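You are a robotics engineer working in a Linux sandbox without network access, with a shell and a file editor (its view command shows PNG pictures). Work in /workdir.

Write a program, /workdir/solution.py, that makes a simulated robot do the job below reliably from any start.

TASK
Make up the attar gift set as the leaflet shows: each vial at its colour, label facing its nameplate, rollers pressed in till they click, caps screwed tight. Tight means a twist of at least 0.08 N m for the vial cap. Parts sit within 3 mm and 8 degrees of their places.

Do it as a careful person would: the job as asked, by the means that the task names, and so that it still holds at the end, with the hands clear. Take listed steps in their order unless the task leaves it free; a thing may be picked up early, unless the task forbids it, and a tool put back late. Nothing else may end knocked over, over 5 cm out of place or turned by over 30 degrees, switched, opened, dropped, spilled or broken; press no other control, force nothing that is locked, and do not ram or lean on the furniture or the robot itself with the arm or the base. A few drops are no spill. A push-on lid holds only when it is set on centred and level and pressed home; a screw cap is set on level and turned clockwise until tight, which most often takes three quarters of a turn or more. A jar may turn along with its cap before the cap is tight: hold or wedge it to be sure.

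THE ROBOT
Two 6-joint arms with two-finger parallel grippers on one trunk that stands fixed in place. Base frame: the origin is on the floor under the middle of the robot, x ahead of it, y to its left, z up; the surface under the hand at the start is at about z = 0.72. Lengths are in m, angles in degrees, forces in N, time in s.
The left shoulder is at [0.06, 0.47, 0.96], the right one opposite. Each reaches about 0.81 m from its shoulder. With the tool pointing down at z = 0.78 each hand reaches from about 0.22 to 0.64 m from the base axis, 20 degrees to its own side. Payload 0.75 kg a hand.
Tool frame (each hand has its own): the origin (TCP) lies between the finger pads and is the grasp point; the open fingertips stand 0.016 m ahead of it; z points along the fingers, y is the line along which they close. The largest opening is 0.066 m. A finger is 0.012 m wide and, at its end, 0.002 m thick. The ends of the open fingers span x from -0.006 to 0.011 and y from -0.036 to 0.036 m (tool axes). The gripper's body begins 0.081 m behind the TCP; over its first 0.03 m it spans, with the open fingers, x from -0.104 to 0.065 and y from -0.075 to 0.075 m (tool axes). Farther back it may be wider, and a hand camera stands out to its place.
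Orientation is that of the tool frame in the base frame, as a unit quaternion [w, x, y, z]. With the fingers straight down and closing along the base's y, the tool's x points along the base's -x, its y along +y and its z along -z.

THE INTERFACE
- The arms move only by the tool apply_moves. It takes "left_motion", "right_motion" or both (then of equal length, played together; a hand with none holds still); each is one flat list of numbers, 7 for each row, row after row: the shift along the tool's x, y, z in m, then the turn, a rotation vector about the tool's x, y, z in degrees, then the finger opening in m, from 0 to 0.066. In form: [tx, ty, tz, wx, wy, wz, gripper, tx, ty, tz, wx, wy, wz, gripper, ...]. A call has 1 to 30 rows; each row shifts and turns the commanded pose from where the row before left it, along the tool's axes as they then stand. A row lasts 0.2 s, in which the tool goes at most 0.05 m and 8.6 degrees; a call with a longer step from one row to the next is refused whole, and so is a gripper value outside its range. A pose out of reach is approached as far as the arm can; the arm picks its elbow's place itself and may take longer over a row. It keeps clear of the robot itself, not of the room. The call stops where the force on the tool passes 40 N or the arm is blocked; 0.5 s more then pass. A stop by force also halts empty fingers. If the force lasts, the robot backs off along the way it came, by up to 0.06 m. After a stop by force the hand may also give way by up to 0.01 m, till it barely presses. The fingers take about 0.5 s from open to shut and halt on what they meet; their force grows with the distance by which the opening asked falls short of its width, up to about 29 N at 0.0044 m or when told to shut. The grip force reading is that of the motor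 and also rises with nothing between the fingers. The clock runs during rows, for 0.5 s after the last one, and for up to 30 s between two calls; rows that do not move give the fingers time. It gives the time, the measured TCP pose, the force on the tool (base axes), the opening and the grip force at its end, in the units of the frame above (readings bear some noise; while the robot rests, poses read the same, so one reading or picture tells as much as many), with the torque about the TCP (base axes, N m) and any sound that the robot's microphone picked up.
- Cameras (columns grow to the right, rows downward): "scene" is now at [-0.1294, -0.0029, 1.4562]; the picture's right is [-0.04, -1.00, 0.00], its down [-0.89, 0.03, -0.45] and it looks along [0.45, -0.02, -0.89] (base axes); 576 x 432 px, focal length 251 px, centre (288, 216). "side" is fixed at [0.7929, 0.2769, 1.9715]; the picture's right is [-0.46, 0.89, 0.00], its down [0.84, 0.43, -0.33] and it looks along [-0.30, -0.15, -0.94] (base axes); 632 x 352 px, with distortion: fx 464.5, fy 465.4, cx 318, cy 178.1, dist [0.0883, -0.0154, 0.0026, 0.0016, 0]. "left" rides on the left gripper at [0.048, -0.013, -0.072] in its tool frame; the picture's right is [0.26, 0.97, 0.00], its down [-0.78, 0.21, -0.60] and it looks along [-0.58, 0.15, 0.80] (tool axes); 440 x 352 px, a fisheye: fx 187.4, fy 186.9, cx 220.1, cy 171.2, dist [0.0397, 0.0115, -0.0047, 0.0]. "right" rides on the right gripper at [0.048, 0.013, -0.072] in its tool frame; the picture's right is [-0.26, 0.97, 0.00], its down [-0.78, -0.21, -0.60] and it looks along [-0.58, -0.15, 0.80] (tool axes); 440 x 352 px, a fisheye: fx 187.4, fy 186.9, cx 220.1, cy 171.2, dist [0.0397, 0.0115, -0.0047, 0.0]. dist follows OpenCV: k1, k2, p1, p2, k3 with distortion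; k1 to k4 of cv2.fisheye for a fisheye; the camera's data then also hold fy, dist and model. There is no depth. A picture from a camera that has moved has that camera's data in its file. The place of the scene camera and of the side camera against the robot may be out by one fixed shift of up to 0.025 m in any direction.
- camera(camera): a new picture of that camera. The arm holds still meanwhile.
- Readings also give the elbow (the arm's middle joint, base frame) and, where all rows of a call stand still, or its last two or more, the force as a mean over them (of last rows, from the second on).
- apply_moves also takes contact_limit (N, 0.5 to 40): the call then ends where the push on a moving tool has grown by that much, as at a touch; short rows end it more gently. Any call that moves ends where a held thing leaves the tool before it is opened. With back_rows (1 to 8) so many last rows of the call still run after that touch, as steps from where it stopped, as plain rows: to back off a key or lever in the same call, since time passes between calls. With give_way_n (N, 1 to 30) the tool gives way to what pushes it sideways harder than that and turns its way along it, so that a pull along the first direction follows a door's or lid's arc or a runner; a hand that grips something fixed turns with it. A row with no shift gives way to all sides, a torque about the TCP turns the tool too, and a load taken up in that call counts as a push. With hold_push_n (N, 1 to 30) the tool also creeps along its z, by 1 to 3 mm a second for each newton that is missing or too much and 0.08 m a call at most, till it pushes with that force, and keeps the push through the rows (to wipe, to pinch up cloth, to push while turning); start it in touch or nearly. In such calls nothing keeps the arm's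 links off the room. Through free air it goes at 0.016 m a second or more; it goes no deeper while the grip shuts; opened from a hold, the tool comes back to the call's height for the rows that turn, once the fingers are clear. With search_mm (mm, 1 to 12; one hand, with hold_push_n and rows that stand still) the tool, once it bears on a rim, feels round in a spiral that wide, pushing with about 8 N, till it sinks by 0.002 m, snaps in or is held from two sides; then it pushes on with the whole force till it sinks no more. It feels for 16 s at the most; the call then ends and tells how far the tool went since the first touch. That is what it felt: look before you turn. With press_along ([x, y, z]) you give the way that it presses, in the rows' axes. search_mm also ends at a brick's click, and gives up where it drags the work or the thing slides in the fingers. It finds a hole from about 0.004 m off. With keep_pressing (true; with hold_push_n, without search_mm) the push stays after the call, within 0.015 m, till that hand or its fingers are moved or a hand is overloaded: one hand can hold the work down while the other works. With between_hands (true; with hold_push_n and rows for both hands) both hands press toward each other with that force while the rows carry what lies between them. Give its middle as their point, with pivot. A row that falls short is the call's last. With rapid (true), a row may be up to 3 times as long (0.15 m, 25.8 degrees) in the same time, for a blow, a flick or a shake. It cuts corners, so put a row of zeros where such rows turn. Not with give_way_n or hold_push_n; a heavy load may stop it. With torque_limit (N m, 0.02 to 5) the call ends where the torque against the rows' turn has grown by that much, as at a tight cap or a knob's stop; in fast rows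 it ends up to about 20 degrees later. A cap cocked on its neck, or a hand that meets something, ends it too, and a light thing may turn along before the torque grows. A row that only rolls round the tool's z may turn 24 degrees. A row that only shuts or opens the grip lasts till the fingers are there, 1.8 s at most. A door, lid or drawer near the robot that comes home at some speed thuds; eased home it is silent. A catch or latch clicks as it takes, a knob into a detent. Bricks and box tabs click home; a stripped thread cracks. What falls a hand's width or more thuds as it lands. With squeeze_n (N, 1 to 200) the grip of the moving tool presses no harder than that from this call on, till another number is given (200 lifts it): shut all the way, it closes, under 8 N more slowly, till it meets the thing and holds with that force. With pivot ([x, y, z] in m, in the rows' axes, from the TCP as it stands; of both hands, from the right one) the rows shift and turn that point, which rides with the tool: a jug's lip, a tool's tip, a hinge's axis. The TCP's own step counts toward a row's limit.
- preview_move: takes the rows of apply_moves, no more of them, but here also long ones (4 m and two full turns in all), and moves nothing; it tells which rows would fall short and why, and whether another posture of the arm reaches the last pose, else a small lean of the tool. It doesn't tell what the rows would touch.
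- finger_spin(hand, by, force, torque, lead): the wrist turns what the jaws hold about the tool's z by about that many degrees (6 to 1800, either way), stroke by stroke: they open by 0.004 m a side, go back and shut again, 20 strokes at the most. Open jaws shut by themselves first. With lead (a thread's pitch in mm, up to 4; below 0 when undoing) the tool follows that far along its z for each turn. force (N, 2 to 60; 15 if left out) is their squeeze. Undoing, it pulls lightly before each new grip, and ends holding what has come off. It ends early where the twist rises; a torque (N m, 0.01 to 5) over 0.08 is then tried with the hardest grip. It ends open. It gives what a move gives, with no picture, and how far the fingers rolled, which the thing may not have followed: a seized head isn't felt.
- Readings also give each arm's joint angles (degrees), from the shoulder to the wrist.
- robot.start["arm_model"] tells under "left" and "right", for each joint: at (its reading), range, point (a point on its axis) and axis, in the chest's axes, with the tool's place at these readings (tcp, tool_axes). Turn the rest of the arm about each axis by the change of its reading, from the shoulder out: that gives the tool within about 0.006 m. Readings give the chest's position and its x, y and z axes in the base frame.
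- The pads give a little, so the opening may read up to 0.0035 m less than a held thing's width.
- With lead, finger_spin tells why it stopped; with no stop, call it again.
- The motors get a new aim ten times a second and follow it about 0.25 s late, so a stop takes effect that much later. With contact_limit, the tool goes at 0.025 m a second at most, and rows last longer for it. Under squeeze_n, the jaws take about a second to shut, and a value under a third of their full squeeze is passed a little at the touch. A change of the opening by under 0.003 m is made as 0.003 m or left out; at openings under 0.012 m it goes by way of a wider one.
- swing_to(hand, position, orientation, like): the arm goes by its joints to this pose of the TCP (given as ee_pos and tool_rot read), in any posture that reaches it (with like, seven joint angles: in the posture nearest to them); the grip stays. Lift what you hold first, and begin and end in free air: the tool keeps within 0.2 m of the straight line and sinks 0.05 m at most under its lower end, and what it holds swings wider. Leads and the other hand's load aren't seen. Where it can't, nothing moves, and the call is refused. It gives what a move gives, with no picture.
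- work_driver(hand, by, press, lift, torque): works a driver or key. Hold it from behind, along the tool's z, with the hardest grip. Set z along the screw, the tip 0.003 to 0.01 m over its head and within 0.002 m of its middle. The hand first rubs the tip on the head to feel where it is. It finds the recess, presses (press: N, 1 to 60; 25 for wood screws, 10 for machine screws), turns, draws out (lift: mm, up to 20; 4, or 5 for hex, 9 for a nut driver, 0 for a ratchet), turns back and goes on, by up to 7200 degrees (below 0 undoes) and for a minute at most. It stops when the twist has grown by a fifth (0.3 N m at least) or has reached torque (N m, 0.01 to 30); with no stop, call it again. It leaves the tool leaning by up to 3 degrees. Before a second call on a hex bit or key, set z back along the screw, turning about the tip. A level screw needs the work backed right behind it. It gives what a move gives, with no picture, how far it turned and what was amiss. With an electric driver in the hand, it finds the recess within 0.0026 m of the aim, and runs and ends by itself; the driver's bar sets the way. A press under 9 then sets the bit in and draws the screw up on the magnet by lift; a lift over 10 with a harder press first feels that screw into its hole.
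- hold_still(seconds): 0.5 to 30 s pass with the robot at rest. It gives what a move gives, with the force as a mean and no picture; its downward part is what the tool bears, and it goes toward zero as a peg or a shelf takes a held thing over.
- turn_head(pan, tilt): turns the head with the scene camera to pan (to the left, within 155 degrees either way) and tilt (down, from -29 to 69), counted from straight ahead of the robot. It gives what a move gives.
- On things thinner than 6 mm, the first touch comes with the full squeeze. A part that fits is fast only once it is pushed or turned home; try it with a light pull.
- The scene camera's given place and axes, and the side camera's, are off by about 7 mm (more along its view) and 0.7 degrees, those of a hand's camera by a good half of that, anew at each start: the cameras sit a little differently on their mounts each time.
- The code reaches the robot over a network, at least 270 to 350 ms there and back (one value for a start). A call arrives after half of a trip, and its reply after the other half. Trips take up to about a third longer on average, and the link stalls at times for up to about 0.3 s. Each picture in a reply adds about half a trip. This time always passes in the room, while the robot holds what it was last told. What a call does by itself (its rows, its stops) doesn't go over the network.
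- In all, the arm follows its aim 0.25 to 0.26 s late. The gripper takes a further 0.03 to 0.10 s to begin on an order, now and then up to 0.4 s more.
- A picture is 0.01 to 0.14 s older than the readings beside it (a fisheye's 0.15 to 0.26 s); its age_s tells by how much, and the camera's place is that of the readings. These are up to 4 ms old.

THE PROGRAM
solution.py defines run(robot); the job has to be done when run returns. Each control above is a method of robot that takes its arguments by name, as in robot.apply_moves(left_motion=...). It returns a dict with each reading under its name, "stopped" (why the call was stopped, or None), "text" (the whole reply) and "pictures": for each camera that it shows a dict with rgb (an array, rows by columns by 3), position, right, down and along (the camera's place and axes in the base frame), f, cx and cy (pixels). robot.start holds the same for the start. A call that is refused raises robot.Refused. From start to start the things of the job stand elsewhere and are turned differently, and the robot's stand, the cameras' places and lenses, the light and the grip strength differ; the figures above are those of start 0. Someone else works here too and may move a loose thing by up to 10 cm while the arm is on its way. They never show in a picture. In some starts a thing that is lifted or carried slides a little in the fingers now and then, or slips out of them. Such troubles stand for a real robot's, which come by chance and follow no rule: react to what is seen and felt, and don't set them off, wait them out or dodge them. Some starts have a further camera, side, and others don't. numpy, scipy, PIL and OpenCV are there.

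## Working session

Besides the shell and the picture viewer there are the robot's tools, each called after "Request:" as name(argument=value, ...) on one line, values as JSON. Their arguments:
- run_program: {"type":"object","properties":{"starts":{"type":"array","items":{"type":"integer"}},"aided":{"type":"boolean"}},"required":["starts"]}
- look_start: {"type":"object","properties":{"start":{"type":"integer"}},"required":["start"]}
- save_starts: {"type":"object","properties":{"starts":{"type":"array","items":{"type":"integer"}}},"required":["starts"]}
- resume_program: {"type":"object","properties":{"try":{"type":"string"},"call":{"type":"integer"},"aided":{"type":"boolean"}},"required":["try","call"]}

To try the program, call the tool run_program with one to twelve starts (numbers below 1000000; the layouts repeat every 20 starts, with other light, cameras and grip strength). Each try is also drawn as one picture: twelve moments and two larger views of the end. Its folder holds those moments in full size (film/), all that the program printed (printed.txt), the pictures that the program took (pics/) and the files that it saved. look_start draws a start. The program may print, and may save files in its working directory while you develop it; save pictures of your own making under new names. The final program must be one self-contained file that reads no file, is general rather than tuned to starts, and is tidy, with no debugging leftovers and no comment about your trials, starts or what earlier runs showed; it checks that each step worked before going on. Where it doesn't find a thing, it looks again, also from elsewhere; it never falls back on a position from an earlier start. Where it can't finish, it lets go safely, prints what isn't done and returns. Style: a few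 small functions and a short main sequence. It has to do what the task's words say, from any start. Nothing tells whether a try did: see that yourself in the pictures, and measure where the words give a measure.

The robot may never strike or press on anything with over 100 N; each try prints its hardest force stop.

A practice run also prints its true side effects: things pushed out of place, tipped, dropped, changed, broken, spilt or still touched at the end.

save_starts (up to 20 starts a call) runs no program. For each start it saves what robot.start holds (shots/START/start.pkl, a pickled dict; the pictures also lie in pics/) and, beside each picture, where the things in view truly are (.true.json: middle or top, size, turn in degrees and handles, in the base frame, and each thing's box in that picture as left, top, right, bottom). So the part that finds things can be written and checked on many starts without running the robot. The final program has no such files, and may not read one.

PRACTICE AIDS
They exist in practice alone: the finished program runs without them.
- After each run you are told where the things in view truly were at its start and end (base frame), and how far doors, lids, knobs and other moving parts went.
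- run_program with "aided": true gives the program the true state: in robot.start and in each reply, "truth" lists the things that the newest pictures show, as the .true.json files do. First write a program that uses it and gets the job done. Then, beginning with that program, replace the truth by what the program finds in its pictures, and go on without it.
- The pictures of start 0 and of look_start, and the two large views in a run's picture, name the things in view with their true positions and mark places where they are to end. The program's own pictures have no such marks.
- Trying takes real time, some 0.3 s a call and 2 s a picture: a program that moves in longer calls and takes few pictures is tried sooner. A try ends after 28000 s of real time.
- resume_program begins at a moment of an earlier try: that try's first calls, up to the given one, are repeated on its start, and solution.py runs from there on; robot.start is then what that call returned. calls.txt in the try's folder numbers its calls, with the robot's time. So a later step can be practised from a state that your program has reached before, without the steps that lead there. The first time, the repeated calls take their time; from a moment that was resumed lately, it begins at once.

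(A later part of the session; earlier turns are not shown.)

Request:
run_program(starts=[120,121,122,123,124,125,126,127,128,129])

```text
start 120: the program ran to its end; ended at 1683 s after 820 calls; force stops 0; side effects: none; picture: runs/058_start120/film.png
truly, at the start (base frame, m): attar gift stand middle [0.485, 0.002, 0.732], turned 151.0 degrees; rose attar vial middle [0.527, -0.17, 0.75], turned 90.0 degrees; jasmine attar vial middle [0.567, -0.125, 0.75], turned 30.0 degrees; khus attar vial middle [0.291, -0.125, 0.75], turned -87.0 degrees; roller plug middle [0.428, 0.217, 0.727], turned -162.0 degrees; vial cap middle [0.281, 0.079, 0.731], turned 138.0 degrees; roller plug middle [0.479, 0.336, 0.727], turned -47.0 degrees; vial cap middle [0.38, 0.214, 0.731], turned 80.0 degrees; roller plug middle [0.3, 0.26, 0.727], turned -111.0 degrees; vial cap middle [0.446, 0.422, 0.731], turned -178.0 degrees; leaflet middle [0.751, 0.118, 0.853], turned -94.0 degrees
truly, at the end (base frame, m): attar gift stand middle [0.33, -0.039, 0.732], turned 176.0 degrees; rose attar vial middle [0.387, -0.044, 0.758], turned 178.0 degrees; jasmine attar vial middle [0.331, -0.039, 0.758], turned 175.0 degrees; khus attar vial middle [0.275, -0.035, 0.758], turned 175.0 degrees; vial cap middle [0.331, -0.039, 0.791], turned 110.0 degrees; vial cap middle [0.275, -0.035, 0.791], turned -111.0 degrees; roller plug middle [0.275, -0.035, 0.791], turned 44.0 degrees; vial cap middle [0.387, -0.044, 0.791], turned -123.0 degrees; new dial middle [0.49, -0.49, 0.727], turned -90.0 degrees; knurled dome nut middle [0.42, -0.74, 0.784], turned -90.0 degrees; minute hand middle [0.439, -0.74, 0.774], turned -90.0 degrees; hour hand middle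 [0.432, -0.74, 0.765], turned -90.0 degrees; knurled ring nut middle [0.42, -0.74, 0.757], turned -90.0 degrees; stained dial middle [0.42, -0.74, 0.757], turned -90.0 degrees; onyx clock case middle [0.414, -0.74, 0.752], turned -90.0 degrees
Setback: the rose has shifted in the fingers.
The rose vial is finished.
The jasmine vial is finished.
The khus vial is finished.

start 121: the program ran to its end; ended at 1754 s after 801 calls; force stops 0; side effects: none; picture: runs/058_start121/film.png
truly, at the start (base frame, m): attar gift stand middle [0.475, 0.044, 0.732], turned -45.0 degrees; rose attar vial middle [0.51, -0.096, 0.75], turned -142.0 degrees; jasmine attar vial middle [0.462, -0.224, 0.75], turned -19.0 degrees; khus attar vial middle [0.478, -0.174, 0.75], turned 129.0 degrees; roller plug middle [0.6, 0.071, 0.727], turned -115.0 degrees; vial cap middle [0.272, 0.041, 0.731], turned 58.0 degrees; vial cap middle [0.306, 0.203, 0.731], turned 168.0 degrees; roller plug middle [0.372, 0.171, 0.727], turned 130.0 degrees; vial cap middle [0.368, 0.337, 0.731], turned 107.0 degrees
truly, at the end (base frame, m): attar gift stand middle [0.359, -0.022, 0.732], turned -92.0 degrees; rose attar vial middle [0.361, 0.033, 0.758], turned -93.0 degrees; jasmine attar vial middle [0.359, -0.022, 0.758], turned -94.0 degrees; khus attar vial middle [0.357, -0.078, 0.758], turned -92.0 degrees; roller plug middle [0.361, 0.033, 0.791], turned 27.0 degrees; vial cap middle [0.357, -0.078, 0.791], turned 177.0 degrees; vial cap middle [0.361, 0.033, 0.791], turned -152.0 degrees; vial cap middle [0.359, -0.022, 0.791], turned -94.0 degrees; new dial middle [0.49, -0.49, 0.727], turned -90.0 degrees; knurled dome nut middle [0.42, -0.74,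 0.784], turned -90.0 degrees; minute hand middle [0.439, -0.74, 0.774], turned -90.0 degrees; hour hand middle [0.432, -0.74, 0.765], turned -90.0 degrees; knurled ring nut middle [0.42, -0.74, 0.757], turned -90.0 degrees; stained dial middle [0.42, -0.74, 0.757], turned -90.0 degrees; onyx clock case middle [0.414, -0.74, 0.752], turned -90.0 degrees
Setback: the roller is not where it was seen.
The rose vial is finished.
The jasmine vial is finished.
The khus vial is finished.

start 122: the program ran to its end; ended at 1707 s after 841 calls; force stops 0; side effects: none; picture: runs/058_start122/film.png
truly, at the start (base frame, m): attar gift stand middle [0.515, -0.023, 0.732], turned 20.0 degrees; rose attar vial middle [0.613, -0.146, 0.75], turned -65.0 degrees; jasmine attar vial middle [0.541, -0.142, 0.75], turned -63.0 degrees; khus attar vial middle [0.334, -0.106, 0.75], turned 146.0 degrees; roller plug middle [0.33, -0.003, 0.727], turned 86.0 degrees; vial cap middle [0.38, 0.089, 0.731], turned -49.0 degrees; roller plug middle [0.515, 0.103, 0.727], turned 74.0 degrees; vial cap middle [0.412, 0.213, 0.731], turned -153.0 degrees; roller plug middle [0.494, 0.246, 0.727], turned 146.0 degrees; vial cap middle [0.37, 0.142, 0.731], turned 70.0 degrees; leaflet middle [0.784, 0.14, 0.853], turned -84.0 degrees
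truly, at the end (base frame, m): attar gift stand middle [0.398, -0.034, 0.732], turned 94.0 degrees; rose attar vial middle [0.402, -0.089, 0.758], turned 93.0 degrees; jasmine attar vial middle [0.399, -0.033, 0.758], turned 93.0 degrees; khus attar vial middle [0.395, 0.022, 0.758], turned 93.0 degrees; vial cap middle [0.402, -0.089, 0.792], turned -5.0 degrees; vial cap middle [0.399, -0.033, 0.791], turned -116.0 degrees; vial cap middle [0.395, 0.022, 0.792], turned -101.0 degrees; new dial middle [0.54, -0.49, 0.727], turned -90.0 degrees; knurled dome nut middle [0.47, -0.74, 0.784], turned -90.0 degrees; minute hand middle [0.489, -0.74, 0.774], turned -90.0 degrees; hour hand middle [0.482, -0.74, 0.765], turned -90.0 degrees; knurled ring nut middle [0.47, -0.74, 0.757], turned -90.0 degrees; stained dial middle [0.47, -0.74, 0.757], turned -90.0 degrees; onyx clock case middle [0.464, -0.74, 0.752], turned -90.0 degrees
The rose vial is finished.
The jasmine vial is finished.
The khus vial is finished.

start 123: the program ran to its end; ended at 2150 s after 984 calls; force stops 0; side effects: none; picture: runs/058_start123/film.png
truly, at the start (base frame, m): attar gift stand middle [0.47, 0.029, 0.732], turned 16.0 degrees; rose attar vial middle [0.435, -0.089, 0.75], turned -83.0 degrees; jasmine attar vial middle [0.495, -0.102, 0.75], turned 66.0 degrees; khus attar vial middle [0.416, -0.166, 0.75], turned -28.0 degrees; roller plug middle [0.455, 0.365, 0.727], turned -12.0 degrees; vial cap middle [0.326, 0.075, 0.731], turned -139.0 degrees; roller plug middle [0.467, 0.265, 0.727], turned 133.0 degrees; vial cap middle [0.4, 0.196, 0.731], turned 109.0 degrees; roller plug middle [0.348, 0.274, 0.727], turned 137.0 degrees; vial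 cap middle [0.327, 0.204, 0.731], turned 90.0 degrees; knurled dome nut middle [0.42, -0.74, 0.784], turned -90.0 degrees; minute hand middle [0.439, -0.74, 0.774], turned -90.0 degrees; hour hand middle [0.432, -0.74, 0.765], turned -90.0 degrees; knurled ring nut middle [0.42, -0.74, 0.757], turned -90.0 degrees; stained dial middle [0.42, -0.74, 0.757], turned -90.0 degrees; onyx clock case middle [0.414, -0.74, 0.752], turned -90.0 degrees
truly, at the end (base frame, m): attar gift stand middle [0.342, -0.068, 0.732], turned 30.0 degrees; rose attar vial middle [0.294, -0.096, 0.758], turned 28.0 degrees; jasmine attar vial middle [0.342, -0.067, 0.758], turned 28.0 degrees; khus attar vial middle [0.391, -0.039, 0.758], turned 28.0 degrees; roller plug middle [0.391, -0.039, 0.791], turned 69.0 degrees; vial cap middle [0.342, -0.067, 0.792], turned -117.0 degrees; vial cap middle [0.391, -0.039, 0.792], turned -115.0 degrees; vial cap middle [0.294, -0.096, 0.791], turned -123.0 degrees; new dial middle [0.49, -0.49, 0.727], turned -90.0 degrees; knurled dome nut middle [0.42, -0.74, 0.784], turned -90.0 degrees; minute hand middle [0.439, -0.74, 0.774], turned -90.0 degrees; hour hand middle [0.432, -0.74, 0.765], turned -90.0 degrees; knurled ring nut middle [0.42, -0.74, 0.757], turned -90.0 degrees; stained dial middle [0.42, -0.74, 0.757], turned -90.0 degrees; onyx clock case middle [0.414, -0.74, 0.752], turned -90.0 degrees
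Setback: the roller could not be grasped the right way.
Setback: the roller has shifted in the fingers.
The rose vial is finished.
The jasmine vial is finished.
The khus vial is finished.

start 124: the program ran to its end; ended at 1641 s after 767 calls; force stops 0; side effects: none; picture: runs/058_start124/film.png
truly, at the start (base frame, m): attar gift stand middle [0.418, 0.071, 0.732], turned 106.0 degrees; rose attar vial middle [0.495, -0.154, 0.75], turned -127.0 degrees; jasmine attar vial middle [0.521, -0.228, 0.75], turned -134.0 degrees; khus attar vial middle [0.426, -0.205, 0.75], turned -69.0 degrees; roller plug middle [0.613, 0.187, 0.727], turned 75.0 degrees; vial cap middle [0.56, 0.116, 0.731], turned -116.0 degrees; roller plug middle [0.579, 0.233, 0.727], turned 65.0 degrees; vial cap middle [0.288, 0.205, 0.731], turned -103.0 degrees; roller plug middle [0.266, 0.145, 0.727], turned 78.0 degrees; vial cap middle [0.379, 0.225, 0.731], turned -125.0 degrees
truly, at the end (base frame, m): attar gift stand middle [0.33, -0.015, 0.732], turned 112.0 degrees; rose attar vial middle [0.351, -0.067, 0.758], turned 109.0 degrees; jasmine attar vial middle [0.33, -0.015, 0.758], turned 111.0 degrees; khus attar vial middle [0.308, 0.037, 0.758], turned 110.0 degrees; roller plug middle [0.351, -0.067, 0.791], turned 15.0 degrees; vial cap middle [0.308, 0.037, 0.791], turned -151.0 degrees; roller plug middle [0.33, -0.015, 0.791], turned 48.0 degrees; vial cap middle [0.351, -0.067, 0.791], turned -130.0 degrees; roller plug middle [0.308, 0.037, 0.791], turned 50.0 degrees; vial cap middle [0.33, -0.015, 0.792], turned -144.0 degrees; new dial middle [0.49, -0.49, 0.727], turned -90.0 degrees; knurled dome nut middle [0.42, -0.74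, 0.784], turned -90.0 degrees; minute hand middle [0.439, -0.74, 0.774], turned -90.0 degrees; hour hand middle [0.432, -0.74, 0.765], turned -90.0 degrees; knurled ring nut middle [0.42, -0.74, 0.757], turned -90.0 degrees; stained dial middle [0.42, -0.74, 0.757], turned -90.0 degrees
The rose vial is finished.
The jasmine vial is finished.
The khus vial is finished.

start 125: the program ran to its end; ended at 2151 s after 1002 calls; force stops 0; side effects: none; picture: runs/058_start125/film.png
truly, at the start (base frame, m): attar gift stand middle [0.519, 0.009, 0.732], turned 95.0 degrees; rose attar vial middle [0.502, -0.22, 0.75], turned -153.0 degrees; jasmine attar vial middle [0.563, -0.15, 0.75], turned 93.0 degrees; khus attar vial middle [0.369, -0.1, 0.75], turned -34.0 degrees; roller plug middle [0.307, 0.32, 0.727], turned -55.0 degrees; vial cap middle [0.468, 0.265, 0.731], turned 64.0 degrees; roller plug middle [0.604, 0.164, 0.727], turned -30.0 degrees; vial cap middle [0.458, 0.342, 0.731], turned -31.0 degrees; roller plug middle [0.523, 0.26, 0.727], turned -174.0 degrees; vial cap middle [0.6, 0.399, 0.731], turned 126.0 degrees; leaflet middle [0.788, 0.159, 0.853], turned -84.0 degrees
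truly, at the end (base frame, m): attar gift stand middle [0.364, -0.029, 0.732], turned 93.0 degrees; rose attar vial middle [0.366, -0.085, 0.758], turned 92.0 degrees; jasmine attar vial middle [0.364, -0.028, 0.758], turned 94.0 degrees; khus attar vial middle [0.361, 0.028, 0.758], turned 93.0 degrees; vial cap middle [0.364, -0.028, 0.791], turned -115.0 degrees; vial cap middle [0.366, -0.085, 0.791], turned -132.0 degrees; vial cap middle [0.361, 0.028, 0.792], turned -155.0 degrees; new dial middle [0.54, -0.44, 0.727], turned -90.0 degrees; knurled dome nut middle [0.47, -0.69, 0.784], turned -90.0 degrees; minute hand middle [0.489, -0.69, 0.774], turned -90.0 degrees; hour hand middle [0.482, -0.69, 0.765], turned -90.0 degrees; knurled ring nut middle [0.47, -0.69, 0.757], turned -90.0 degrees; stained dial middle [0.47, -0.69, 0.757], turned -90.0 degrees; onyx clock case middle [0.464, -0.69, 0.752], turned -90.0 degrees
Setback: the roller is not where it was seen.
Setback: the roller is not where it was seen.
The rose vial is finished.
The jasmine vial is finished.
The khus vial is finished.

start 126: the program ran to its end; ended at 1798 s after 850 calls; force stops 0; side effects: none; picture: runs/058_start126/film.png
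truly, at the start (base frame, m): attar gift stand middle [0.504, -0.091, 0.732], turned -27.0 degrees; rose attar vial middle [0.519, -0.312, 0.75], turned -47.0 degrees; jasmine attar vial middle [0.589, -0.197, 0.75], turned 29.0 degrees; khus attar vial middle [0.305, -0.122, 0.75], turned -130.0 degrees; roller plug middle [0.336, 0.087, 0.727], turned -84.0 degrees; vial cap middle [0.341, 0.142, 0.731], turned -57.0 degrees; roller plug middle [0.385, 0.208, 0.727], turned -104.0 degrees; vial cap middle [0.415, 0.153, 0.731], turned 71.0 degrees; roller plug middle [0.544, 0.008, 0.727], turned 31.0 degrees; vial cap middle [0.422, 0.278, 0.731], turned 176.0 degrees
truly, at the end (base frame, m): attar gift stand middle [0.348, -0.037, 0.732], turned -25.0 degrees; rose attar vial middle [0.298, -0.014, 0.758], turned -25.0 degrees; jasmine attar vial middle [0.348, -0.037, 0.758], turned -28.0 degrees; khus attar vial middle [0.399, -0.06, 0.758], turned -26.0 degrees; roller plug middle [0.399, -0.06, 0.791], turned 61.0 degrees; vial cap middle [0.298, -0.014, 0.792], turned 165.0 degrees; vial cap middle [0.399, -0.06, 0.791], turned -120.0 degrees; roller plug middle [0.298, -0.014, 0.791], turned -70.0 degrees; vial cap middle [0.348, -0.037, 0.792], turned -136.0 degrees; new dial middle [0.49, -0.49, 0.727], turned -90.0 degrees; knurled dome nut middle [0.42, -0.74, 0.784], turned -90.0 degrees; minute hand middle [0.439, -0.74, 0.774], turned -90.0 degrees; hour hand middle [0.432, -0.74, 0.765], turned -90.0 degrees; knurled ring nut middle [0.42, -0.74, 0.757], turned -90.0 degrees; stained dial middle [0.42, -0.74, 0.757], turned -90.0 degrees; onyx clock case middle [0.414, -0.74, 0.752], turned -90.0 degrees
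Setback: the roller has shifted in the fingers.
The rose vial is finished.
The jasmine vial is finished.
The khus vial is finished.

start 127: the program ran to its end; ended at 1755 s after 826 calls; force stops 0; side effects: none; picture: runs/058_start127/film.png
truly, at the start (base frame, m): attar gift stand middle [0.403, -0.007, 0.732], turned -180.0 degrees; rose attar vial middle [0.477, -0.293, 0.75], turned 173.0 degrees; jasmine attar vial middle [0.384, -0.173, 0.75], turned -121.0 degrees; khus attar vial middle [0.26, -0.127, 0.75], turned -56.0 degrees; roller plug middle [0.517, 0.099, 0.727], turned 145.0 degrees; vial cap middle [0.321, 0.139, 0.731], turned 136.0 degrees; roller plug middle [0.602, 0.213, 0.727], turned -107.0 degrees; vial cap middle [0.357, 0.079, 0.731], turned -29.0 degrees; roller plug middle [0.282, -0.001, 0.727], turned -122.0 degrees; vial cap middle [0.342, 0.284, 0.731], turned -42.0 degrees
truly, at the end (base frame, m): attar gift stand middle [0.377, -0.083, 0.732], turned 179.0 degrees; rose attar vial middle [0.433, -0.083, 0.758], turned 179.0 degrees; jasmine attar vial middle [0.376, -0.083, 0.758], turned 179.0 degrees; khus attar vial middle [0.321, -0.082, 0.758], turned 176.0 degrees; roller plug middle [0.433, -0.083, 0.791], turned 41.0 degrees; vial cap middle [0.321, -0.082, 0.791], turned -94.0 degrees; roller plug middle [0.321, -0.082, 0.791], turned 107.0 degrees; vial cap middle [0.433, -0.083, 0.791], turned -105.0 degrees; roller plug middle [0.376, -0.083, 0.791], turned 85.0 degrees; vial cap middle [0.376, -0.083, 0.791], turned -109.0 degrees; new dial middle [0.49, -0.49, 0.727], turned -90.0 degrees; knurled dome nut middle [0.42, -0.74, 0.784], turned -90.0 degrees; minute hand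 middle [0.44, -0.74, 0.774], turned -90.0 degrees; hour hand middle [0.432, -0.74, 0.765], turned -90.0 degrees; knurled ring nut middle [0.42, -0.74, 0.757], turned -90.0 degrees; stained dial middle [0.42, -0.74, 0.757], turned -90.0 degrees
The rose vial is finished.
The jasmine vial is finished.
The khus vial is finished.

start 128: the program ran to its end; ended at 2025 s after 949 calls; force stops 0; side effects: none; picture: runs/058_start128/film.png
truly, at the start (base frame, m): attar gift stand middle [0.482, 0.092, 0.732], turned -104.0 degrees; rose attar vial middle [0.436, -0.184, 0.75], turned -104.0 degrees; jasmine attar vial middle [0.484, -0.076, 0.75], turned -167.0 degrees; khus attar vial middle [0.325, -0.122, 0.75], turned -46.0 degrees; roller plug middle [0.247, 0.059, 0.727], turned 176.0 degrees; vial cap middle [0.326, 0.135, 0.731], turned -42.0 degrees; roller plug middle [0.391, 0.354, 0.727], turned -90.0 degrees; vial cap middle [0.235, 0.126, 0.731], turned -178.0 degrees; roller plug middle [0.294, -0.01, 0.727], turned -164.0 degrees; vial cap middle [0.314, 0.247, 0.731], turned 72.0 degrees; leaflet middle [0.727, 0.089, 0.853], turned -92.0 degrees
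truly, at the end (base frame, m): attar gift stand middle [0.387, -0.038, 0.732], turned -77.0 degrees; rose attar vial middle [0.375, 0.017, 0.758], turned -79.0 degrees; jasmine attar vial middle [0.387, -0.038, 0.758], turned -77.0 degrees; khus attar vial middle [0.4, -0.093, 0.758], turned -79.0 degrees; vial cap middle [0.375, 0.017, 0.791], turned 176.0 degrees; vial cap middle [0.387, -0.038, 0.792], turned -149.0 degrees; roller plug middle [0.387, -0.038, 0.791], turned -58.0 degrees; vial cap middle [0.4, -0.093, 0.792], turned -23.0 degrees; new dial middle [0.44, -0.44, 0.727], turned -90.0 degrees; knurled dome nut middle [0.37, -0.69, 0.784], turned -90.0 degrees; minute hand middle [0.389, -0.69, 0.774], turned -90.0 degrees; hour hand middle [0.382, -0.69, 0.765], turned -90.0 degrees; knurled ring nut middle [0.37, -0.69, 0.757], turned -90.0 degrees; stained dial middle [0.37, -0.69, 0.757], turned -90.0 degrees; onyx clock case middle [0.364, -0.69, 0.752], turned -90.0 degrees; leaflet middle [0.719, -0.69, 0.853], turned -90.0 degrees
Setback: the arm was stopped on its way.
Setback: the khus vial's neck is not where it should be.
Setback: the cap has been moved.
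The rose vial is finished.
The jasmine vial is finished.
The khus vial is finished.

start 129: the program ran to its end; ended at 1746 s after 797 calls; force stops 0; side effects: none; picture: runs/058_start129/film.png
truly, at the start (base frame, m): attar gift stand middle [0.489, 0.013, 0.732], turned -86.0 degrees; rose attar vial middle [0.417, -0.181, 0.75], turned 142.0 degrees; jasmine attar vial middle [0.511, -0.17, 0.75], turned -44.0 degrees; khus attar vial middle [0.309, -0.157, 0.75], turned -20.0 degrees; roller plug middle [0.395, 0.138, 0.727], turned 102.0 degrees; vial cap middle [0.367, 0.057, 0.731], turned 4.0 degrees; roller plug middle [0.415, 0.22, 0.727], turned -123.0 degrees; vial cap middle [0.257, 0.138, 0.731], turned 104.0 degrees; roller plug middle [0.28, -0.045, 0.727], turned 39.0 degrees; vial cap middle [0.4, 0.317, 0.731], turned 41.0 degrees; new dial middle [0.44, -0.49, 0.727], turned -90.0 degrees; leaflet middle [0.74, 0.006, 0.853], turned -95.0 degrees
truly, at the end (base frame, m): attar gift stand middle [0.364, -0.058, 0.732], turned -45.0 degrees; rose attar vial middle [0.325, -0.018, 0.758], turned -47.0 degrees; jasmine attar vial middle [0.364, -0.058, 0.758], turned -48.0 degrees; khus attar vial middle [0.404, -0.098, 0.758], turned -42.0 degrees; vial cap middle [0.364, -0.058, 0.791], turned -109.0 degrees; vial cap middle [0.404, -0.098, 0.791], turned -179.0 degrees; vial cap middle [0.325, -0.018, 0.791], turned -153.0 degrees; new dial middle [0.44, -0.49, 0.727], turned -90.0 degrees; knurled dome nut middle [0.37, -0.74, 0.784], turned -90.0 degrees; minute hand middle [0.39, -0.74, 0.774], turned -90.0 degrees; hour hand middle [0.382, -0.74, 0.765], turned -90.0 degrees; knurled ring nut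 middle [0.37, -0.74, 0.757], turned -90.0 degrees; stained dial middle [0.37, -0.74, 0.757], turned -90.0 degrees; onyx clock case middle [0.364, -0.74, 0.752], turned -90.0 degrees; leaflet middle [0.719, -0.74, 0.853], turned -90.0 degrees
The rose vial is finished.
The jasmine vial is finished.
The khus vial is finished.
```

```bash
cd /workdir; ls runs/058_start128 | head; for d in runs/058_start*; do echo "$d snaps $(grep -a -c snap $d/calls.txt) $(grep -a -i -o 'thud\|crack\|left the tool\|slipped\|blocked' $d/calls.txt | sort | uniq -c | tr '\n' ' ')"; done; head -5 runs/058_start128/calls.txt | cut -c1-250; grep -a -v "apply_moves\|camera" runs/058_start128/calls.txt | head -5 | cut -c1-200; cat runs/058_start128/printed.txt
```

```text
calls.txt
film
film.png
pics
printed.txt
solution.py
runs/058_start120 snaps 0 
runs/058_start121 snaps 0 
runs/058_start122 snaps 0 
runs/058_start123 snaps 0 
runs/058_start124 snaps 0 
runs/058_start125 snaps 0 
runs/058_start126 snaps 0 
runs/058_start127 snaps 0 
runs/058_start128 snaps 0 
runs/058_start129 snaps 0 
1 3.9 s apply_moves
2 6.8 s apply_moves
3 10.7 s apply_moves
4 11.1 s camera
5 18.0 s apply_moves
Setback: the arm was stopped on its way.
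Setback: the khus vial's neck is not where it should be.
Setback: the cap has been moved.
The rose vial is finished.
The jasmine vial is finished.
The khus vial is finished.
```

View /workdir/runs/058_start128/film.png

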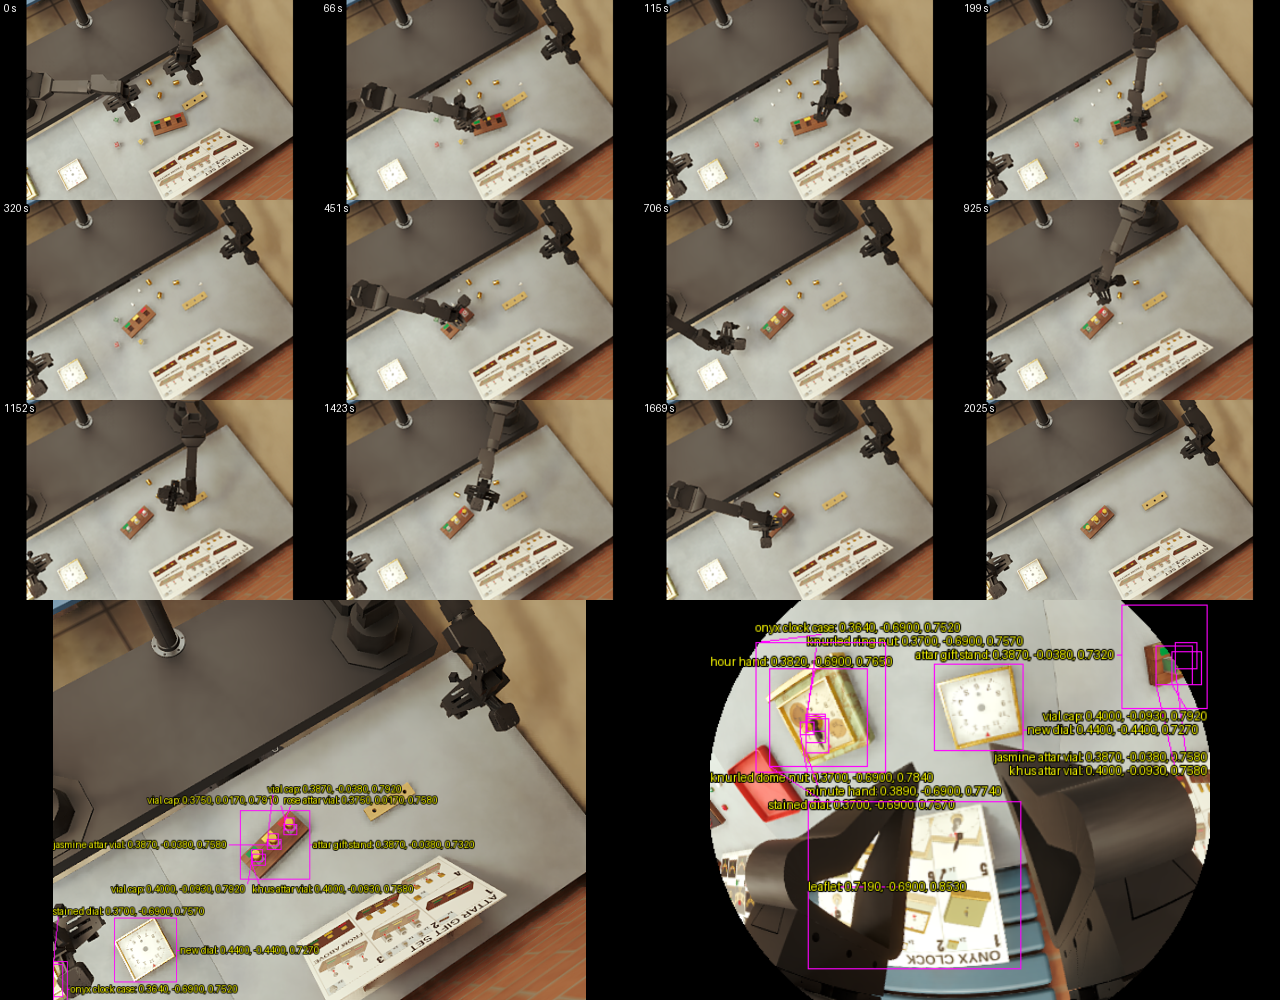

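Request:
run_program(starts=[130,131,132,133,134,135,136,137,138,139])

```text
start 130: the program ran to its end; ended at 2592 s after 1222 calls; force stops 0; side effects: none; picture: runs/059_start130/film.png
truly, at the start (base frame, m): attar gift stand middle [0.54, -0.06, 0.732], turned 81.0 degrees; rose attar vial middle [0.412, -0.18, 0.75], turned 143.0 degrees; jasmine attar vial middle [0.475, -0.19, 0.75], turned -48.0 degrees; khus attar vial middle [0.459, -0.086, 0.75], turned -53.0 degrees; roller plug middle [0.299, 0.292, 0.727], turned 50.0 degrees; vial cap middle [0.282, 0.013, 0.731], turned -89.0 degrees; roller plug middle [0.408, 0.138, 0.727], turned -16.0 degrees; vial cap middle [0.363, 0.212, 0.731], turned -74.0 degrees; roller plug middle [0.464, 0.145, 0.727], turned -158.0 degrees; vial cap middle [0.427, 0.362, 0.731], turned -95.0 degrees; leaflet middle [0.767, 0.114, 0.853], turned -94.0 degrees
truly, at the end (base frame, m): attar gift stand middle [0.361, -0.04, 0.732], turned 83.0 degrees; rose attar vial middle [0.355, -0.095, 0.758], turned 83.0 degrees; jasmine attar vial middle [0.361, -0.04, 0.758], turned 83.0 degrees; khus attar vial middle [0.369, 0.015, 0.758], turned 83.0 degrees; vial cap middle [0.282, 0.013, 0.731], turned -89.0 degrees; vial cap middle [0.363, 0.212, 0.731], turned -74.0 degrees; vial cap middle [0.427, 0.362, 0.731], turned -95.0 degrees; new dial middle [0.49, -0.44, 0.727], turned -90.0 degrees; knurled dome nut middle [0.42, -0.69, 0.784], turned -90.0 degrees; minute hand middle [0.439, -0.69, 0.774], turned -90.0 degrees; hour hand middle [0.432, -0.69, 0.765], turned -90.0 degrees; knurled ring nut middle [0.42, -0.69, 0.757], turned -90.0 degrees; stained dial middle [0.42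, -0.69, 0.757], turned -90.0 degrees; onyx clock case middle [0.414, -0.69, 0.752], turned -90.0 degrees
Setback: the stand is not where it was seen.
Setback: the roller is not where it was seen.
Setback: the stand is not where it was seen.
Setback: the stand is not where it was seen.
Setback: the stand is not where it was seen.
Setback: the stand is not where it was seen.
Setback: the stand is not where it was seen.
Setback: the stand is not where it was seen.
Setback: the stand is not where it was seen.
Setback: the stand is not where it was seen.
Setback: the stand is not where it was seen.
Setback: the stand is not where it was seen.
Setback: the stand is not where it was seen.
Setback: the stand is not where it was seen.
Setback: the stand is not where it was seen.
Setback: the stand is not where it was seen.
Setback: the stand is not where it was seen.
Setback: the stand is not where it was seen.
Setback: the stand is not where it was seen.
Setback: the stand is not where it was seen.
Setback: the stand is not where it was seen.
Setback: the stand is not where it was seen.
Setback: the stand is not where it was seen.
Setback: the stand is not where it was seen.
Setback: the stand is not where it was seen.
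Not done: the rose vial has a loose roller.
Not done: the jasmine vial has no cap.
Not done: the khus vial has no cap.

start 131: the program ran to its end; ended at 1733 s after 824 calls; force stops 0; side effects: none; picture: runs/059_start131/film.png
truly, at the start (base frame, m): attar gift stand middle [0.459, 0.023, 0.732], turned 139.0 degrees; rose attar vial middle [0.354, -0.336, 0.75], turned 138.0 degrees; jasmine attar vial middle [0.524, -0.311, 0.75], turned 30.0 degrees; khus attar vial middle [0.403, -0.157, 0.75], turned -52.0 degrees; roller plug middle [0.31, 0.184, 0.727], turned -55.0 degrees; vial cap middle [0.278, 0.105, 0.731], turned -17.0 degrees; roller plug middle [0.312, 0.299, 0.727], turned 95.0 degrees; vial cap middle [0.329, 0.105, 0.731], turned 104.0 degrees; roller plug middle [0.377, 0.211, 0.727], turned -24.0 degrees; vial cap middle [0.326, 0.253, 0.731], turned 179.0 degrees
truly, at the end (base frame, m): attar gift stand middle [0.351, -0.04, 0.732], turned 154.0 degrees; rose attar vial middle [0.401, -0.064, 0.758], turned 154.0 degrees; jasmine attar vial middle [0.351, -0.041, 0.758], turned 154.0 degrees; khus attar vial middle [0.3, -0.017, 0.758], turned 155.0 degrees; vial cap middle [0.401, -0.064, 0.791], turned -100.0 degrees; vial cap middle [0.3, -0.017, 0.792], turned -111.0 degrees; vial cap middle [0.351, -0.041, 0.791], turned -130.0 degrees; new dial middle [0.49, -0.49, 0.727], turned -90.0 degrees; knurled dome nut middle [0.42, -0.74, 0.784], turned -90.0 degrees; minute hand middle [0.439, -0.74, 0.774], turned -90.0 degrees; hour hand middle [0.432, -0.74, 0.765], turned -90.0 degrees; knurled ring nut middle [0.42, -0.74, 0.757], turned -90.0 degrees; stained dial middle [0.42, -0.74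, 0.757], turned -90.0 degrees; onyx clock case middle [0.414, -0.74, 0.752], turned -90.0 degrees
The rose vial is finished.
The jasmine vial is finished.
The khus vial is finished.

start 132: the program ran to its end; ended at 1825 s after 857 calls; force stops 0; side effects: none; picture: runs/059_start132/film.png
truly, at the start (base frame, m): attar gift stand middle [0.503, 0.042, 0.732], turned 12.0 degrees; rose attar vial middle [0.454, -0.263, 0.75], turned -41.0 degrees; jasmine attar vial middle [0.496, -0.193, 0.75], turned 44.0 degrees; khus attar vial middle [0.491, -0.141, 0.75], turned 99.0 degrees; roller plug middle [0.267, 0.223, 0.727], turned 15.0 degrees; vial cap middle [0.308, 0.089, 0.731], turned 110.0 degrees; roller plug middle [0.361, -0.073, 0.727], turned -90.0 degrees; vial cap middle [0.328, 0.177, 0.731], turned -16.0 degrees; roller plug middle [0.487, 0.347, 0.727], turned 135.0 degrees; vial cap middle [0.342, 0.301, 0.731], turned 118.0 degrees
truly, at the end (base frame, m): attar gift stand middle [0.334, 0.007, 0.732], turned 47.0 degrees; rose attar vial middle [0.296, -0.034, 0.758], turned 49.0 degrees; jasmine attar vial middle [0.334, 0.008, 0.758], turned 48.0 degrees; khus attar vial middle [0.372, 0.048, 0.758], turned 48.0 degrees; vial cap middle [0.334, 0.008, 0.791], turned -155.0 degrees; roller plug middle [0.372, 0.048, 0.791], turned -64.0 degrees; vial cap middle [0.296, -0.034, 0.792], turned -82.0 degrees; vial cap middle [0.372, 0.048, 0.792], turned -128.0 degrees; new dial middle [0.49, -0.49, 0.727], turned -90.0 degrees; knurled dome nut middle [0.42, -0.74, 0.784], turned -90.0 degrees; minute hand middle [0.44, -0.74, 0.774], turned -90.0 degrees; hour hand middle [0.432, -0.74, 0.765], turned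 -90.0 degrees; knurled ring nut middle [0.42, -0.74, 0.757], turned -90.0 degrees; stained dial middle [0.42, -0.74, 0.757], turned -90.0 degrees; onyx clock case middle [0.414, -0.74, 0.752], turned -90.0 degrees
The rose vial is finished.
The jasmine vial is finished.
The khus vial is finished.

start 133: the program ran to its end; ended at 1649 s after 839 calls; force stops 0; side effects: none; picture: runs/059_start133/film.png
truly, at the start (base frame, m): attar gift stand middle [0.413, -0.001, 0.732], turned -167.0 degrees; rose attar vial middle [0.359, -0.269, 0.75], turned 7.0 degrees; jasmine attar vial middle [0.545, -0.209, 0.75], turned 0.0 degrees; khus attar vial middle [0.35, -0.098, 0.75], turned -162.0 degrees; roller plug middle [0.433, 0.116, 0.727], turned 94.0 degrees; vial cap middle [0.383, 0.106, 0.731], turned -161.0 degrees; roller plug middle [0.321, 0.169, 0.727], turned 69.0 degrees; vial cap middle [0.275, 0.068, 0.731], turned -84.0 degrees; roller plug middle [0.392, 0.365, 0.727], turned 28.0 degrees; vial cap middle [0.325, 0.275, 0.731], turned 131.0 degrees
truly, at the end (base frame, m): attar gift stand middle [0.39, -0.017, 0.732], turned 147.0 degrees; rose attar vial middle [0.437, -0.047, 0.758], turned 146.0 degrees; jasmine attar vial middle [0.39, -0.017, 0.758], turned 147.0 degrees; khus attar vial middle [0.343, 0.014, 0.758], turned 147.0 degrees; vial cap middle [0.437, -0.047, 0.791], turned -109.0 degrees; vial cap middle [0.39, -0.017, 0.791], turned -104.0 degrees; vial cap middle [0.343, 0.014, 0.791], turned -144.0 degrees; new dial middle [0.49, -0.49, 0.727], turned -90.0 degrees; knurled dome nut middle [0.42, -0.74, 0.784], turned -90.0 degrees; minute hand middle [0.439, -0.74, 0.774], turned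 -90.0 degrees; hour hand middle [0.432, -0.74, 0.765], turned -90.0 degrees; knurled ring nut middle [0.42, -0.74, 0.757], turned -90.0 degrees; stained dial middle [0.42, -0.74, 0.757], turned -90.0 degrees; onyx clock case middle [0.414, -0.74, 0.752], turned -90.0 degrees
The rose vial is finished.
The jasmine vial is finished.
The khus vial is finished.

start 134: the program ran to its end; ended at 2543 s after 1165 calls; force stops 0; side effects: none; picture: runs/059_start134/film.png
truly, at the start (base frame, m): attar gift stand middle [0.387, 0.004, 0.732], turned 127.0 degrees; rose attar vial middle [0.469, -0.292, 0.75], turned 138.0 degrees; jasmine attar vial middle [0.342, -0.163, 0.75], turned -25.0 degrees; khus attar vial middle [0.35, -0.258, 0.75], turned 105.0 degrees; roller plug middle [0.303, 0.159, 0.727], turned 158.0 degrees; vial cap middle [0.431, 0.14, 0.731], turned -178.0 degrees; vial cap middle [0.365, 0.173, 0.731], turned 11.0 degrees; vial cap middle [0.326, 0.232, 0.731], turned -71.0 degrees
truly, at the end (base frame, m): attar gift stand middle [0.342, -0.029, 0.732], turned 137.0 degrees; rose attar vial middle [0.382, -0.067, 0.758], turned 137.0 degrees; jasmine attar vial middle [0.341, -0.029, 0.758], turned 136.0 degrees; khus attar vial middle [0.301, 0.01, 0.758], turned 133.0 degrees; vial cap middle [0.382, -0.067, 0.791], turned -135.0 degrees; vial cap middle [0.301, 0.01, 0.791], turned -154.0 degrees; roller plug middle [0.301, 0.01, 0.791], turned 47.0 degrees; vial cap middle [0.341, -0.029, 0.791], turned -134.0 degrees; new dial middle [0.49, -0.49, 0.727], turned -90.0 degrees; knurled dome nut middle [0.42, -0.74, 0.784], turned -90.0 degrees; minute hand middle [0.439, -0.74, 0.774], turned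 -90.0 degrees; hour hand middle [0.432, -0.74, 0.765], turned -90.0 degrees; knurled ring nut middle [0.42, -0.74, 0.757], turned -90.0 degrees; stained dial middle [0.42, -0.74, 0.757], turned -90.0 degrees; onyx clock case middle [0.414, -0.74, 0.752], turned -90.0 degrees
Setback: the stand is not where it was seen.
Setback: the roller does not find the rose vial's neck.
The rose vial is finished.
The jasmine vial is finished.
The khus vial is finished.

start 135: the program ran to its end; ended at 1680 s after 779 calls; force stops 0; side effects: none; picture: runs/059_start135/film.png
truly, at the start (base frame, m): attar gift stand middle [0.435, -0.016, 0.732], turned -107.0 degrees; rose attar vial middle [0.406, -0.178, 0.75], turned 78.0 degrees; jasmine attar vial middle [0.567, -0.165, 0.75], turned 180.0 degrees; khus attar vial middle [0.343, -0.15, 0.75], turned -39.0 degrees; roller plug middle [0.572, -0.038, 0.727], turned -50.0 degrees; vial cap middle [0.374, 0.176, 0.731], turned -53.0 degrees; roller plug middle [0.537, 0.164, 0.727], turned 57.0 degrees; vial cap middle [0.372, 0.346, 0.731], turned -3.0 degrees; roller plug middle [0.561, 0.089, 0.727], turned 19.0 degrees; vial cap middle [0.465, 0.327, 0.731], turned -81.0 degrees; leaflet middle [0.743, 0.021, 0.853], turned -87.0 degrees; new dial middle [0.54, -0.44, 0.727], turned -90.0 degrees
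truly, at the end (base frame, m): attar gift stand middle [0.337, -0.029, 0.732], turned -95.0 degrees; rose attar vial middle [0.341, 0.027, 0.758], turned -96.0 degrees; jasmine attar vial middle [0.337, -0.029, 0.758], turned -98.0 degrees; khus attar vial middle [0.332, -0.085, 0.758], turned -96.0 degrees; vial cap middle [0.341, 0.027, 0.791], turned -159.0 degrees; vial cap middle [0.332, -0.085, 0.791], turned 174.0 degrees; vial cap middle [0.337, -0.029, 0.791], turned -85.0 degrees; new dial middle [0.54, -0.44, 0.727], turned -90.0 degrees; knurled dome nut middle [0.47, -0.69, 0.784], turned -90.0 degrees; minute hand middle [0.489, -0.69, 0.774], turned -90.0 degrees; hour hand middle [0.482, -0.69, 0.765], turned -90.0 degrees; knurled ring nut middle [0.47, -0.69, 0.757], turned -90.0 degrees; stained dial middle [0.47, -0.69, 0.757], turned -90.0 degrees; onyx clock case middle [0.464, -0.69, 0.752], turned -90.0 degrees
The rose vial is finished.
The jasmine vial is finished.
The khus vial is finished.

start 136: the program ran to its end; ended at 2204 s after 1009 calls; force stops 0; side effects: none; picture: runs/059_start136/film.png
truly, at the start (base frame, m): attar gift stand middle [0.447, 0.012, 0.732], turned -91.0 degrees; rose attar vial middle [0.481, -0.28, 0.75], turned -7.0 degrees; jasmine attar vial middle [0.558, -0.109, 0.75], turned -43.0 degrees; khus attar vial middle [0.431, -0.141, 0.75], turned 34.0 degrees; roller plug middle [0.37, -0.059, 0.727], turned 133.0 degrees; vial cap middle [0.338, 0.062, 0.731], turned 37.0 degrees; roller plug middle [0.606, 0.377, 0.727], turned 158.0 degrees; vial cap middle [0.421, 0.152, 0.731], turned 148.0 degrees; roller plug middle [0.524, 0.056, 0.727], turned 137.0 degrees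; vial cap middle [0.436, 0.306, 0.731], turned 31.0 degrees; leaflet middle [0.717, 0.007, 0.853], turned -89.0 degrees
truly, at the end (base frame, m): attar gift stand middle [0.292, -0.083, 0.732], turned -93.0 degrees; rose attar vial middle [0.295, -0.027, 0.758], turned -93.0 degrees; jasmine attar vial middle [0.292, -0.084, 0.758], turned -95.0 degrees; khus attar vial middle [0.289, -0.139, 0.758], turned -95.0 degrees; vial cap middle [0.292, -0.084, 0.791], turned 177.0 degrees; roller plug middle [0.289, -0.139, 0.791], turned 10.0 degrees; vial cap middle [0.295, -0.027, 0.791], turned -123.0 degrees; vial cap middle [0.289, -0.139, 0.792], turned -174.0 degrees; new dial middle [0.49, -0.49, 0.727], turned -90.0 degrees; knurled dome nut middle [0.42, -0.74, 0.784], turned -90.0 degrees; minute hand middle [0.439, -0.74, 0.774], turned -90.0 degrees; hour hand middle [0.432, -0.74, 0.765], turned -90.0 degrees; knurled ring nut middle [0.42, -0.74, 0.757], turned -90.0 degrees; stained dial middle [0.42, -0.74, 0.757], turned -90.0 degrees; onyx clock case middle [0.414, -0.74, 0.752], turned -90.0 degrees
Setback: the roller has shifted in the fingers.
The rose vial is finished.
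The jasmine vial is finished.
The khus vial is finished.

start 137: the program ran to its end; ended at 1934 s after 894 calls; force stops 0; side effects: none; picture: runs/059_start137/film.png
truly, at the start (base frame, m): attar gift stand middle [0.47, -0.026, 0.732], turned -1.0 degrees; rose attar vial middle [0.562, -0.288, 0.75], turned 98.0 degrees; jasmine attar vial middle [0.601, -0.16, 0.75], turned -107.0 degrees; khus attar vial middle [0.308, -0.116, 0.75], turned 76.0 degrees; roller plug middle [0.462, 0.28, 0.727], turned 106.0 degrees; vial cap middle [0.491, 0.154, 0.731], turned 74.0 degrees; roller plug middle [0.502, 0.304, 0.727], turned 64.0 degrees; vial cap middle [0.357, 0.257, 0.731], turned 111.0 degrees; roller plug middle [0.335, 0.303, 0.727], turned 19.0 degrees; vial cap middle [0.411, 0.192, 0.731], turned 72.0 degrees
truly, at the end (base frame, m): attar gift stand middle [0.389, -0.037, 0.732], turned -43.0 degrees; rose attar vial middle [0.348, 0.001, 0.758], turned -43.0 degrees; jasmine attar vial middle [0.389, -0.037, 0.758], turned -40.0 degrees; khus attar vial middle [0.431, -0.075, 0.758], turned -43.0 degrees; vial cap middle [0.348, 0.001, 0.791], turned -148.0 degrees; vial cap middle [0.431, -0.075, 0.791], turned -120.0 degrees; vial cap middle [0.389, -0.037, 0.792], turned -113.0 degrees; new dial middle [0.54, -0.49, 0.727], turned -90.0 degrees; knurled dome nut middle [0.47, -0.74, 0.784], turned -90.0 degrees; minute hand middle [0.489, -0.74, 0.774], turned -90.0 degrees; hour hand middle [0.482, -0.74, 0.765], turned -90.0 degrees; knurled ring nut middle [0.47, -0.74, 0.757], turned -90.0 degrees; stained dial middle [0.47, -0.74, 0.757], turned -90.0 degrees; onyx clock case middle [0.464, -0.74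, 0.752], turned -90.0 degrees
Setback: the cap is not where it was seen.
The rose vial is finished.
The jasmine vial is finished.
The khus vial is finished.

start 138: the program ran to its end; ended at 1692 s after 789 calls; force stops 0; side effects: none; picture: runs/059_start138/film.png
truly, at the start (base frame, m): attar gift stand middle [0.518, 0.027, 0.732], turned -17.0 degrees; rose attar vial middle [0.377, -0.265, 0.75], turned 137.0 degrees; jasmine attar vial middle [0.512, -0.179, 0.75], turned -121.0 degrees; khus attar vial middle [0.434, -0.071, 0.75], turned -127.0 degrees; roller plug middle [0.392, 0.2, 0.727], turned 152.0 degrees; vial cap middle [0.344, 0.171, 0.731], turned 100.0 degrees; roller plug middle [0.386, 0.142, 0.727], turned 53.0 degrees; vial cap middle [0.618, 0.17, 0.731], turned 144.0 degrees; roller plug middle [0.351, 0.222, 0.727], turned -127.0 degrees; vial cap middle [0.4, 0.349, 0.731], turned 62.0 degrees
truly, at the end (base frame, m): attar gift stand middle [0.346, -0.039, 0.732], turned 73.0 degrees; rose attar vial middle [0.33, -0.093, 0.758], turned 71.0 degrees; jasmine attar vial middle [0.346, -0.039, 0.758], turned 70.0 degrees; khus attar vial middle [0.362, 0.015, 0.758], turned 71.0 degrees; vial cap middle [0.346, -0.039, 0.791], turned -109.0 degrees; vial cap middle [0.33, -0.093, 0.792], turned -171.0 degrees; vial cap middle [0.362, 0.015, 0.791], turned -139.0 degrees; new dial middle [0.54, -0.49, 0.727], turned -90.0 degrees; knurled dome nut middle [0.47, -0.74, 0.784], turned -90.0 degrees; minute hand middle [0.49, -0.74, 0.774], turned -90.0 degrees; hour hand middle [0.482, -0.74, 0.765], turned -90.0 degrees; knurled ring nut middle [0.47, -0.74, 0.757], turned -90.0 degrees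; stained dial middle [0.47, -0.74, 0.757], turned -90.0 degrees; onyx clock case middle [0.464, -0.74, 0.752], turned -90.0 degrees
The rose vial is finished.
The jasmine vial is finished.
The khus vial is finished.

start 139: the program ran to its end; ended at 1735 s after 788 calls; force stops 0; side effects: none; picture: runs/059_start139/film.png
truly, at the start (base frame, m): attar gift stand middle [0.418, -0.053, 0.732], turned 172.0 degrees; rose attar vial middle [0.384, -0.253, 0.75], turned -148.0 degrees; jasmine attar vial middle [0.585, -0.068, 0.75], turned -6.0 degrees; khus attar vial middle [0.302, -0.146, 0.75], turned 120.0 degrees; roller plug middle [0.281, 0.174, 0.727], turned -141.0 degrees; vial cap middle [0.395, 0.112, 0.731], turned -23.0 degrees; roller plug middle [0.441, 0.055, 0.727], turned -49.0 degrees; vial cap middle [0.395, 0.202, 0.731], turned 172.0 degrees; vial cap middle [0.411, 0.268, 0.731], turned -87.0 degrees
truly, at the end (base frame, m): attar gift stand middle [0.345, 0.003, 0.732], turned 144.0 degrees; rose attar vial middle [0.39, -0.03, 0.758], turned 143.0 degrees; jasmine attar vial middle [0.346, 0.003, 0.758], turned 146.0 degrees; khus attar vial middle [0.3, 0.036, 0.758], turned 141.0 degrees; vial cap middle [0.3, 0.036, 0.791], turned -148.0 degrees; vial cap middle [0.346, 0.003, 0.791], turned -125.0 degrees; vial cap middle [0.39, -0.03, 0.791], turned -101.0 degrees; new dial middle [0.49, -0.49, 0.727], turned -90.0 degrees; knurled dome nut middle [0.42, -0.74, 0.784], turned -90.0 degrees; minute hand middle [0.439, -0.74, 0.774], turned -90.0 degrees; hour hand middle [0.432, -0.74, 0.765], turned -90.0 degrees; knurled ring nut middle [0.42, -0.74, 0.757], turned -90.0 degrees; stained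 dial middle [0.42, -0.74, 0.757], turned -90.0 degrees; onyx clock case middle [0.414, -0.74, 0.752], turned -90.0 degrees
Setback: the cap is not where it was seen.
The rose vial is finished.
The jasmine vial is finished.
The khus vial is finished.
```

```bash
cd /workdir; ls runs/059_start130/pics | wc -l; ls runs/059_start130/pics | tail -6; tail -42 runs/059_start130/calls.txt | grep camera | tr '\n' ';'; cat keep.py; sed -n 1,60p harness.py | cut -c1-220
```

```text
908
993_right.json
993_right.png
996_right.json
996_right.png
999_left.json
999_left.png
1181 2502.7 s camera;1183 2505.2 s camera;1185 2508.1 s camera;1187 2510.6 s camera;1189 2523.2 s camera;1192 2532.2 s camera;1194 2536.7 s camera;1196 2540.8 s camera;1198 2543.7 s camera;1200 2546.4 s camera;1202 2548.9 s camera;1204 2553.0 s camera;1206 2555.5 s camera;1209 2561.1 s camera;1211 2564.6 s camera;1213 2567.1 s camera;1215 2569.6 s camera;1217 2572.5 s camera;1219 2575.1 s camera;1221 2587.2 s camera;real_run = run


# ---------------------------------------------------------------- development harness
import pickle, contextlib, traceback, time, sys
np.set_printoptions(precision=2, suppress=True, linewidth=200)
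LOG = []
U6 = np.repeat([1e3, 57.296], 3)
class Spy:
    def __init__(s, robot):
        s._r = robot; s.start = robot.start; s.Refused = robot.Refused; s.n = 0; s.truth = {}
    def __getattr__(s, name):
        def call(**kw):
            r = getattr(s._r, name)(**kw); s.n += 1; s.last = r
            extra = [l for l in r['text'].split('\n') if not l.startswith(('stops so far', 't:', 'left_', 'right_', 'chest', 'head', 'left joints', 'right joints'))]
            if name != 'camera' and (extra or r.get('stopped')) and 'torque grew' not in (r.get('stopped') or ''): print('  [%d]' % s.n, (r.get('stopped') or str(extra)).split(';')[0][:110])
            LOG.append(('call', s.n, name, kw, {k: v for k, v in r.items() if k != 'pictures'}))
            return r
        return call
_look = Arm.look
PICS = []; BENCH = []
def look(s, tag=''):
    import sys
    p = _look(s); p.tag = tag = tag or sys._getframe(1).f_code.co_name + '<' + sys._getframe(2).f_code.co_name
    shot = s.robot.last['pictures'][s.hand]
    PICS.append(dict(n=s.robot.n, tag=tag, hand=s.hand, shot=shot, pose=p.pose, tool=s.tool, readings=s.readings, gap=s.gap, truth=s.robot.last.get('truth'),
                     tools={a.hand: (a.tool, a.gap) for a in ARMS}, held=s.held, kind=s.part and s.part.kind.name,
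                     stand=BENCH and BENCH[0].stand, stage=BENCH and list(BENCH[0].stage.values())))
    return p
Arm.look = look
ARMS = []
_init = Arm.__init__
def init(s, *a):
    _init(s, *a); ARMS.append(s)
Arm.__init__ = init
def run(robot):
    with open('out.txt', 'w') as f, contextlib.redirect_stdout(f):
        try: main(Spy(robot))
        except Exception: traceback.print_exc(file=f)
    pickle.dump(dict(log=LOG, pics=PICS, cal={a.hand: (a.offset, a.mount, a.mount_error) for a in ARMS}), open('log.pkl', 'wb'))
    print(open("out.txt").read()[-40:])
def start_key(robot): return tuple(np.round(np.r_[robot.start['left_ee_pos'], robot.start['right_ee_pos']], 4))
def quat(T): return [float(v) for v in np.roll(Rotation.from_matrix(T[:3, :3]).as_quat(), 1)]
def truths(robot):
    seen = {}
    for t in list(robot.start.get('truth') or []) + [t for p in PICS for t in (p['truth'] or [])]:
        seen[t['name'], round(t['centre'][0], 2), round(t['centre'][1], 2)] = t
    return list(seen.values())
def calibrated(robot, arms):
    import os
    name = '/workdir/cal/%s.pkl' % '_'.join('%.4f' % v for v in start_key(robot))
    if os.path.exists(name):
        stand, cal, TT = pickle.load(open(name, 'rb'))
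        for a in arms: a.offset, a.mount, a.mount_error = cal[a.hand]
        for a in arms[::-1]: park(a)
    else:
        stand = calibrate(arms); TT = truths(robot)
        pickle.dump((stand, {a.hand: (a.offset, a.mount, a.mount_error) for a in arms}, TT), open('cal_' + os.path.basename(name), 'wb'))
    print('stand', to_vector(stand) * U6, 'calls', robot.n)
    for a in arms: print(a.offset / DEG, a.mount_error * U6)
    t = [t for t in TT if 'stand' in t['name']][0]
```

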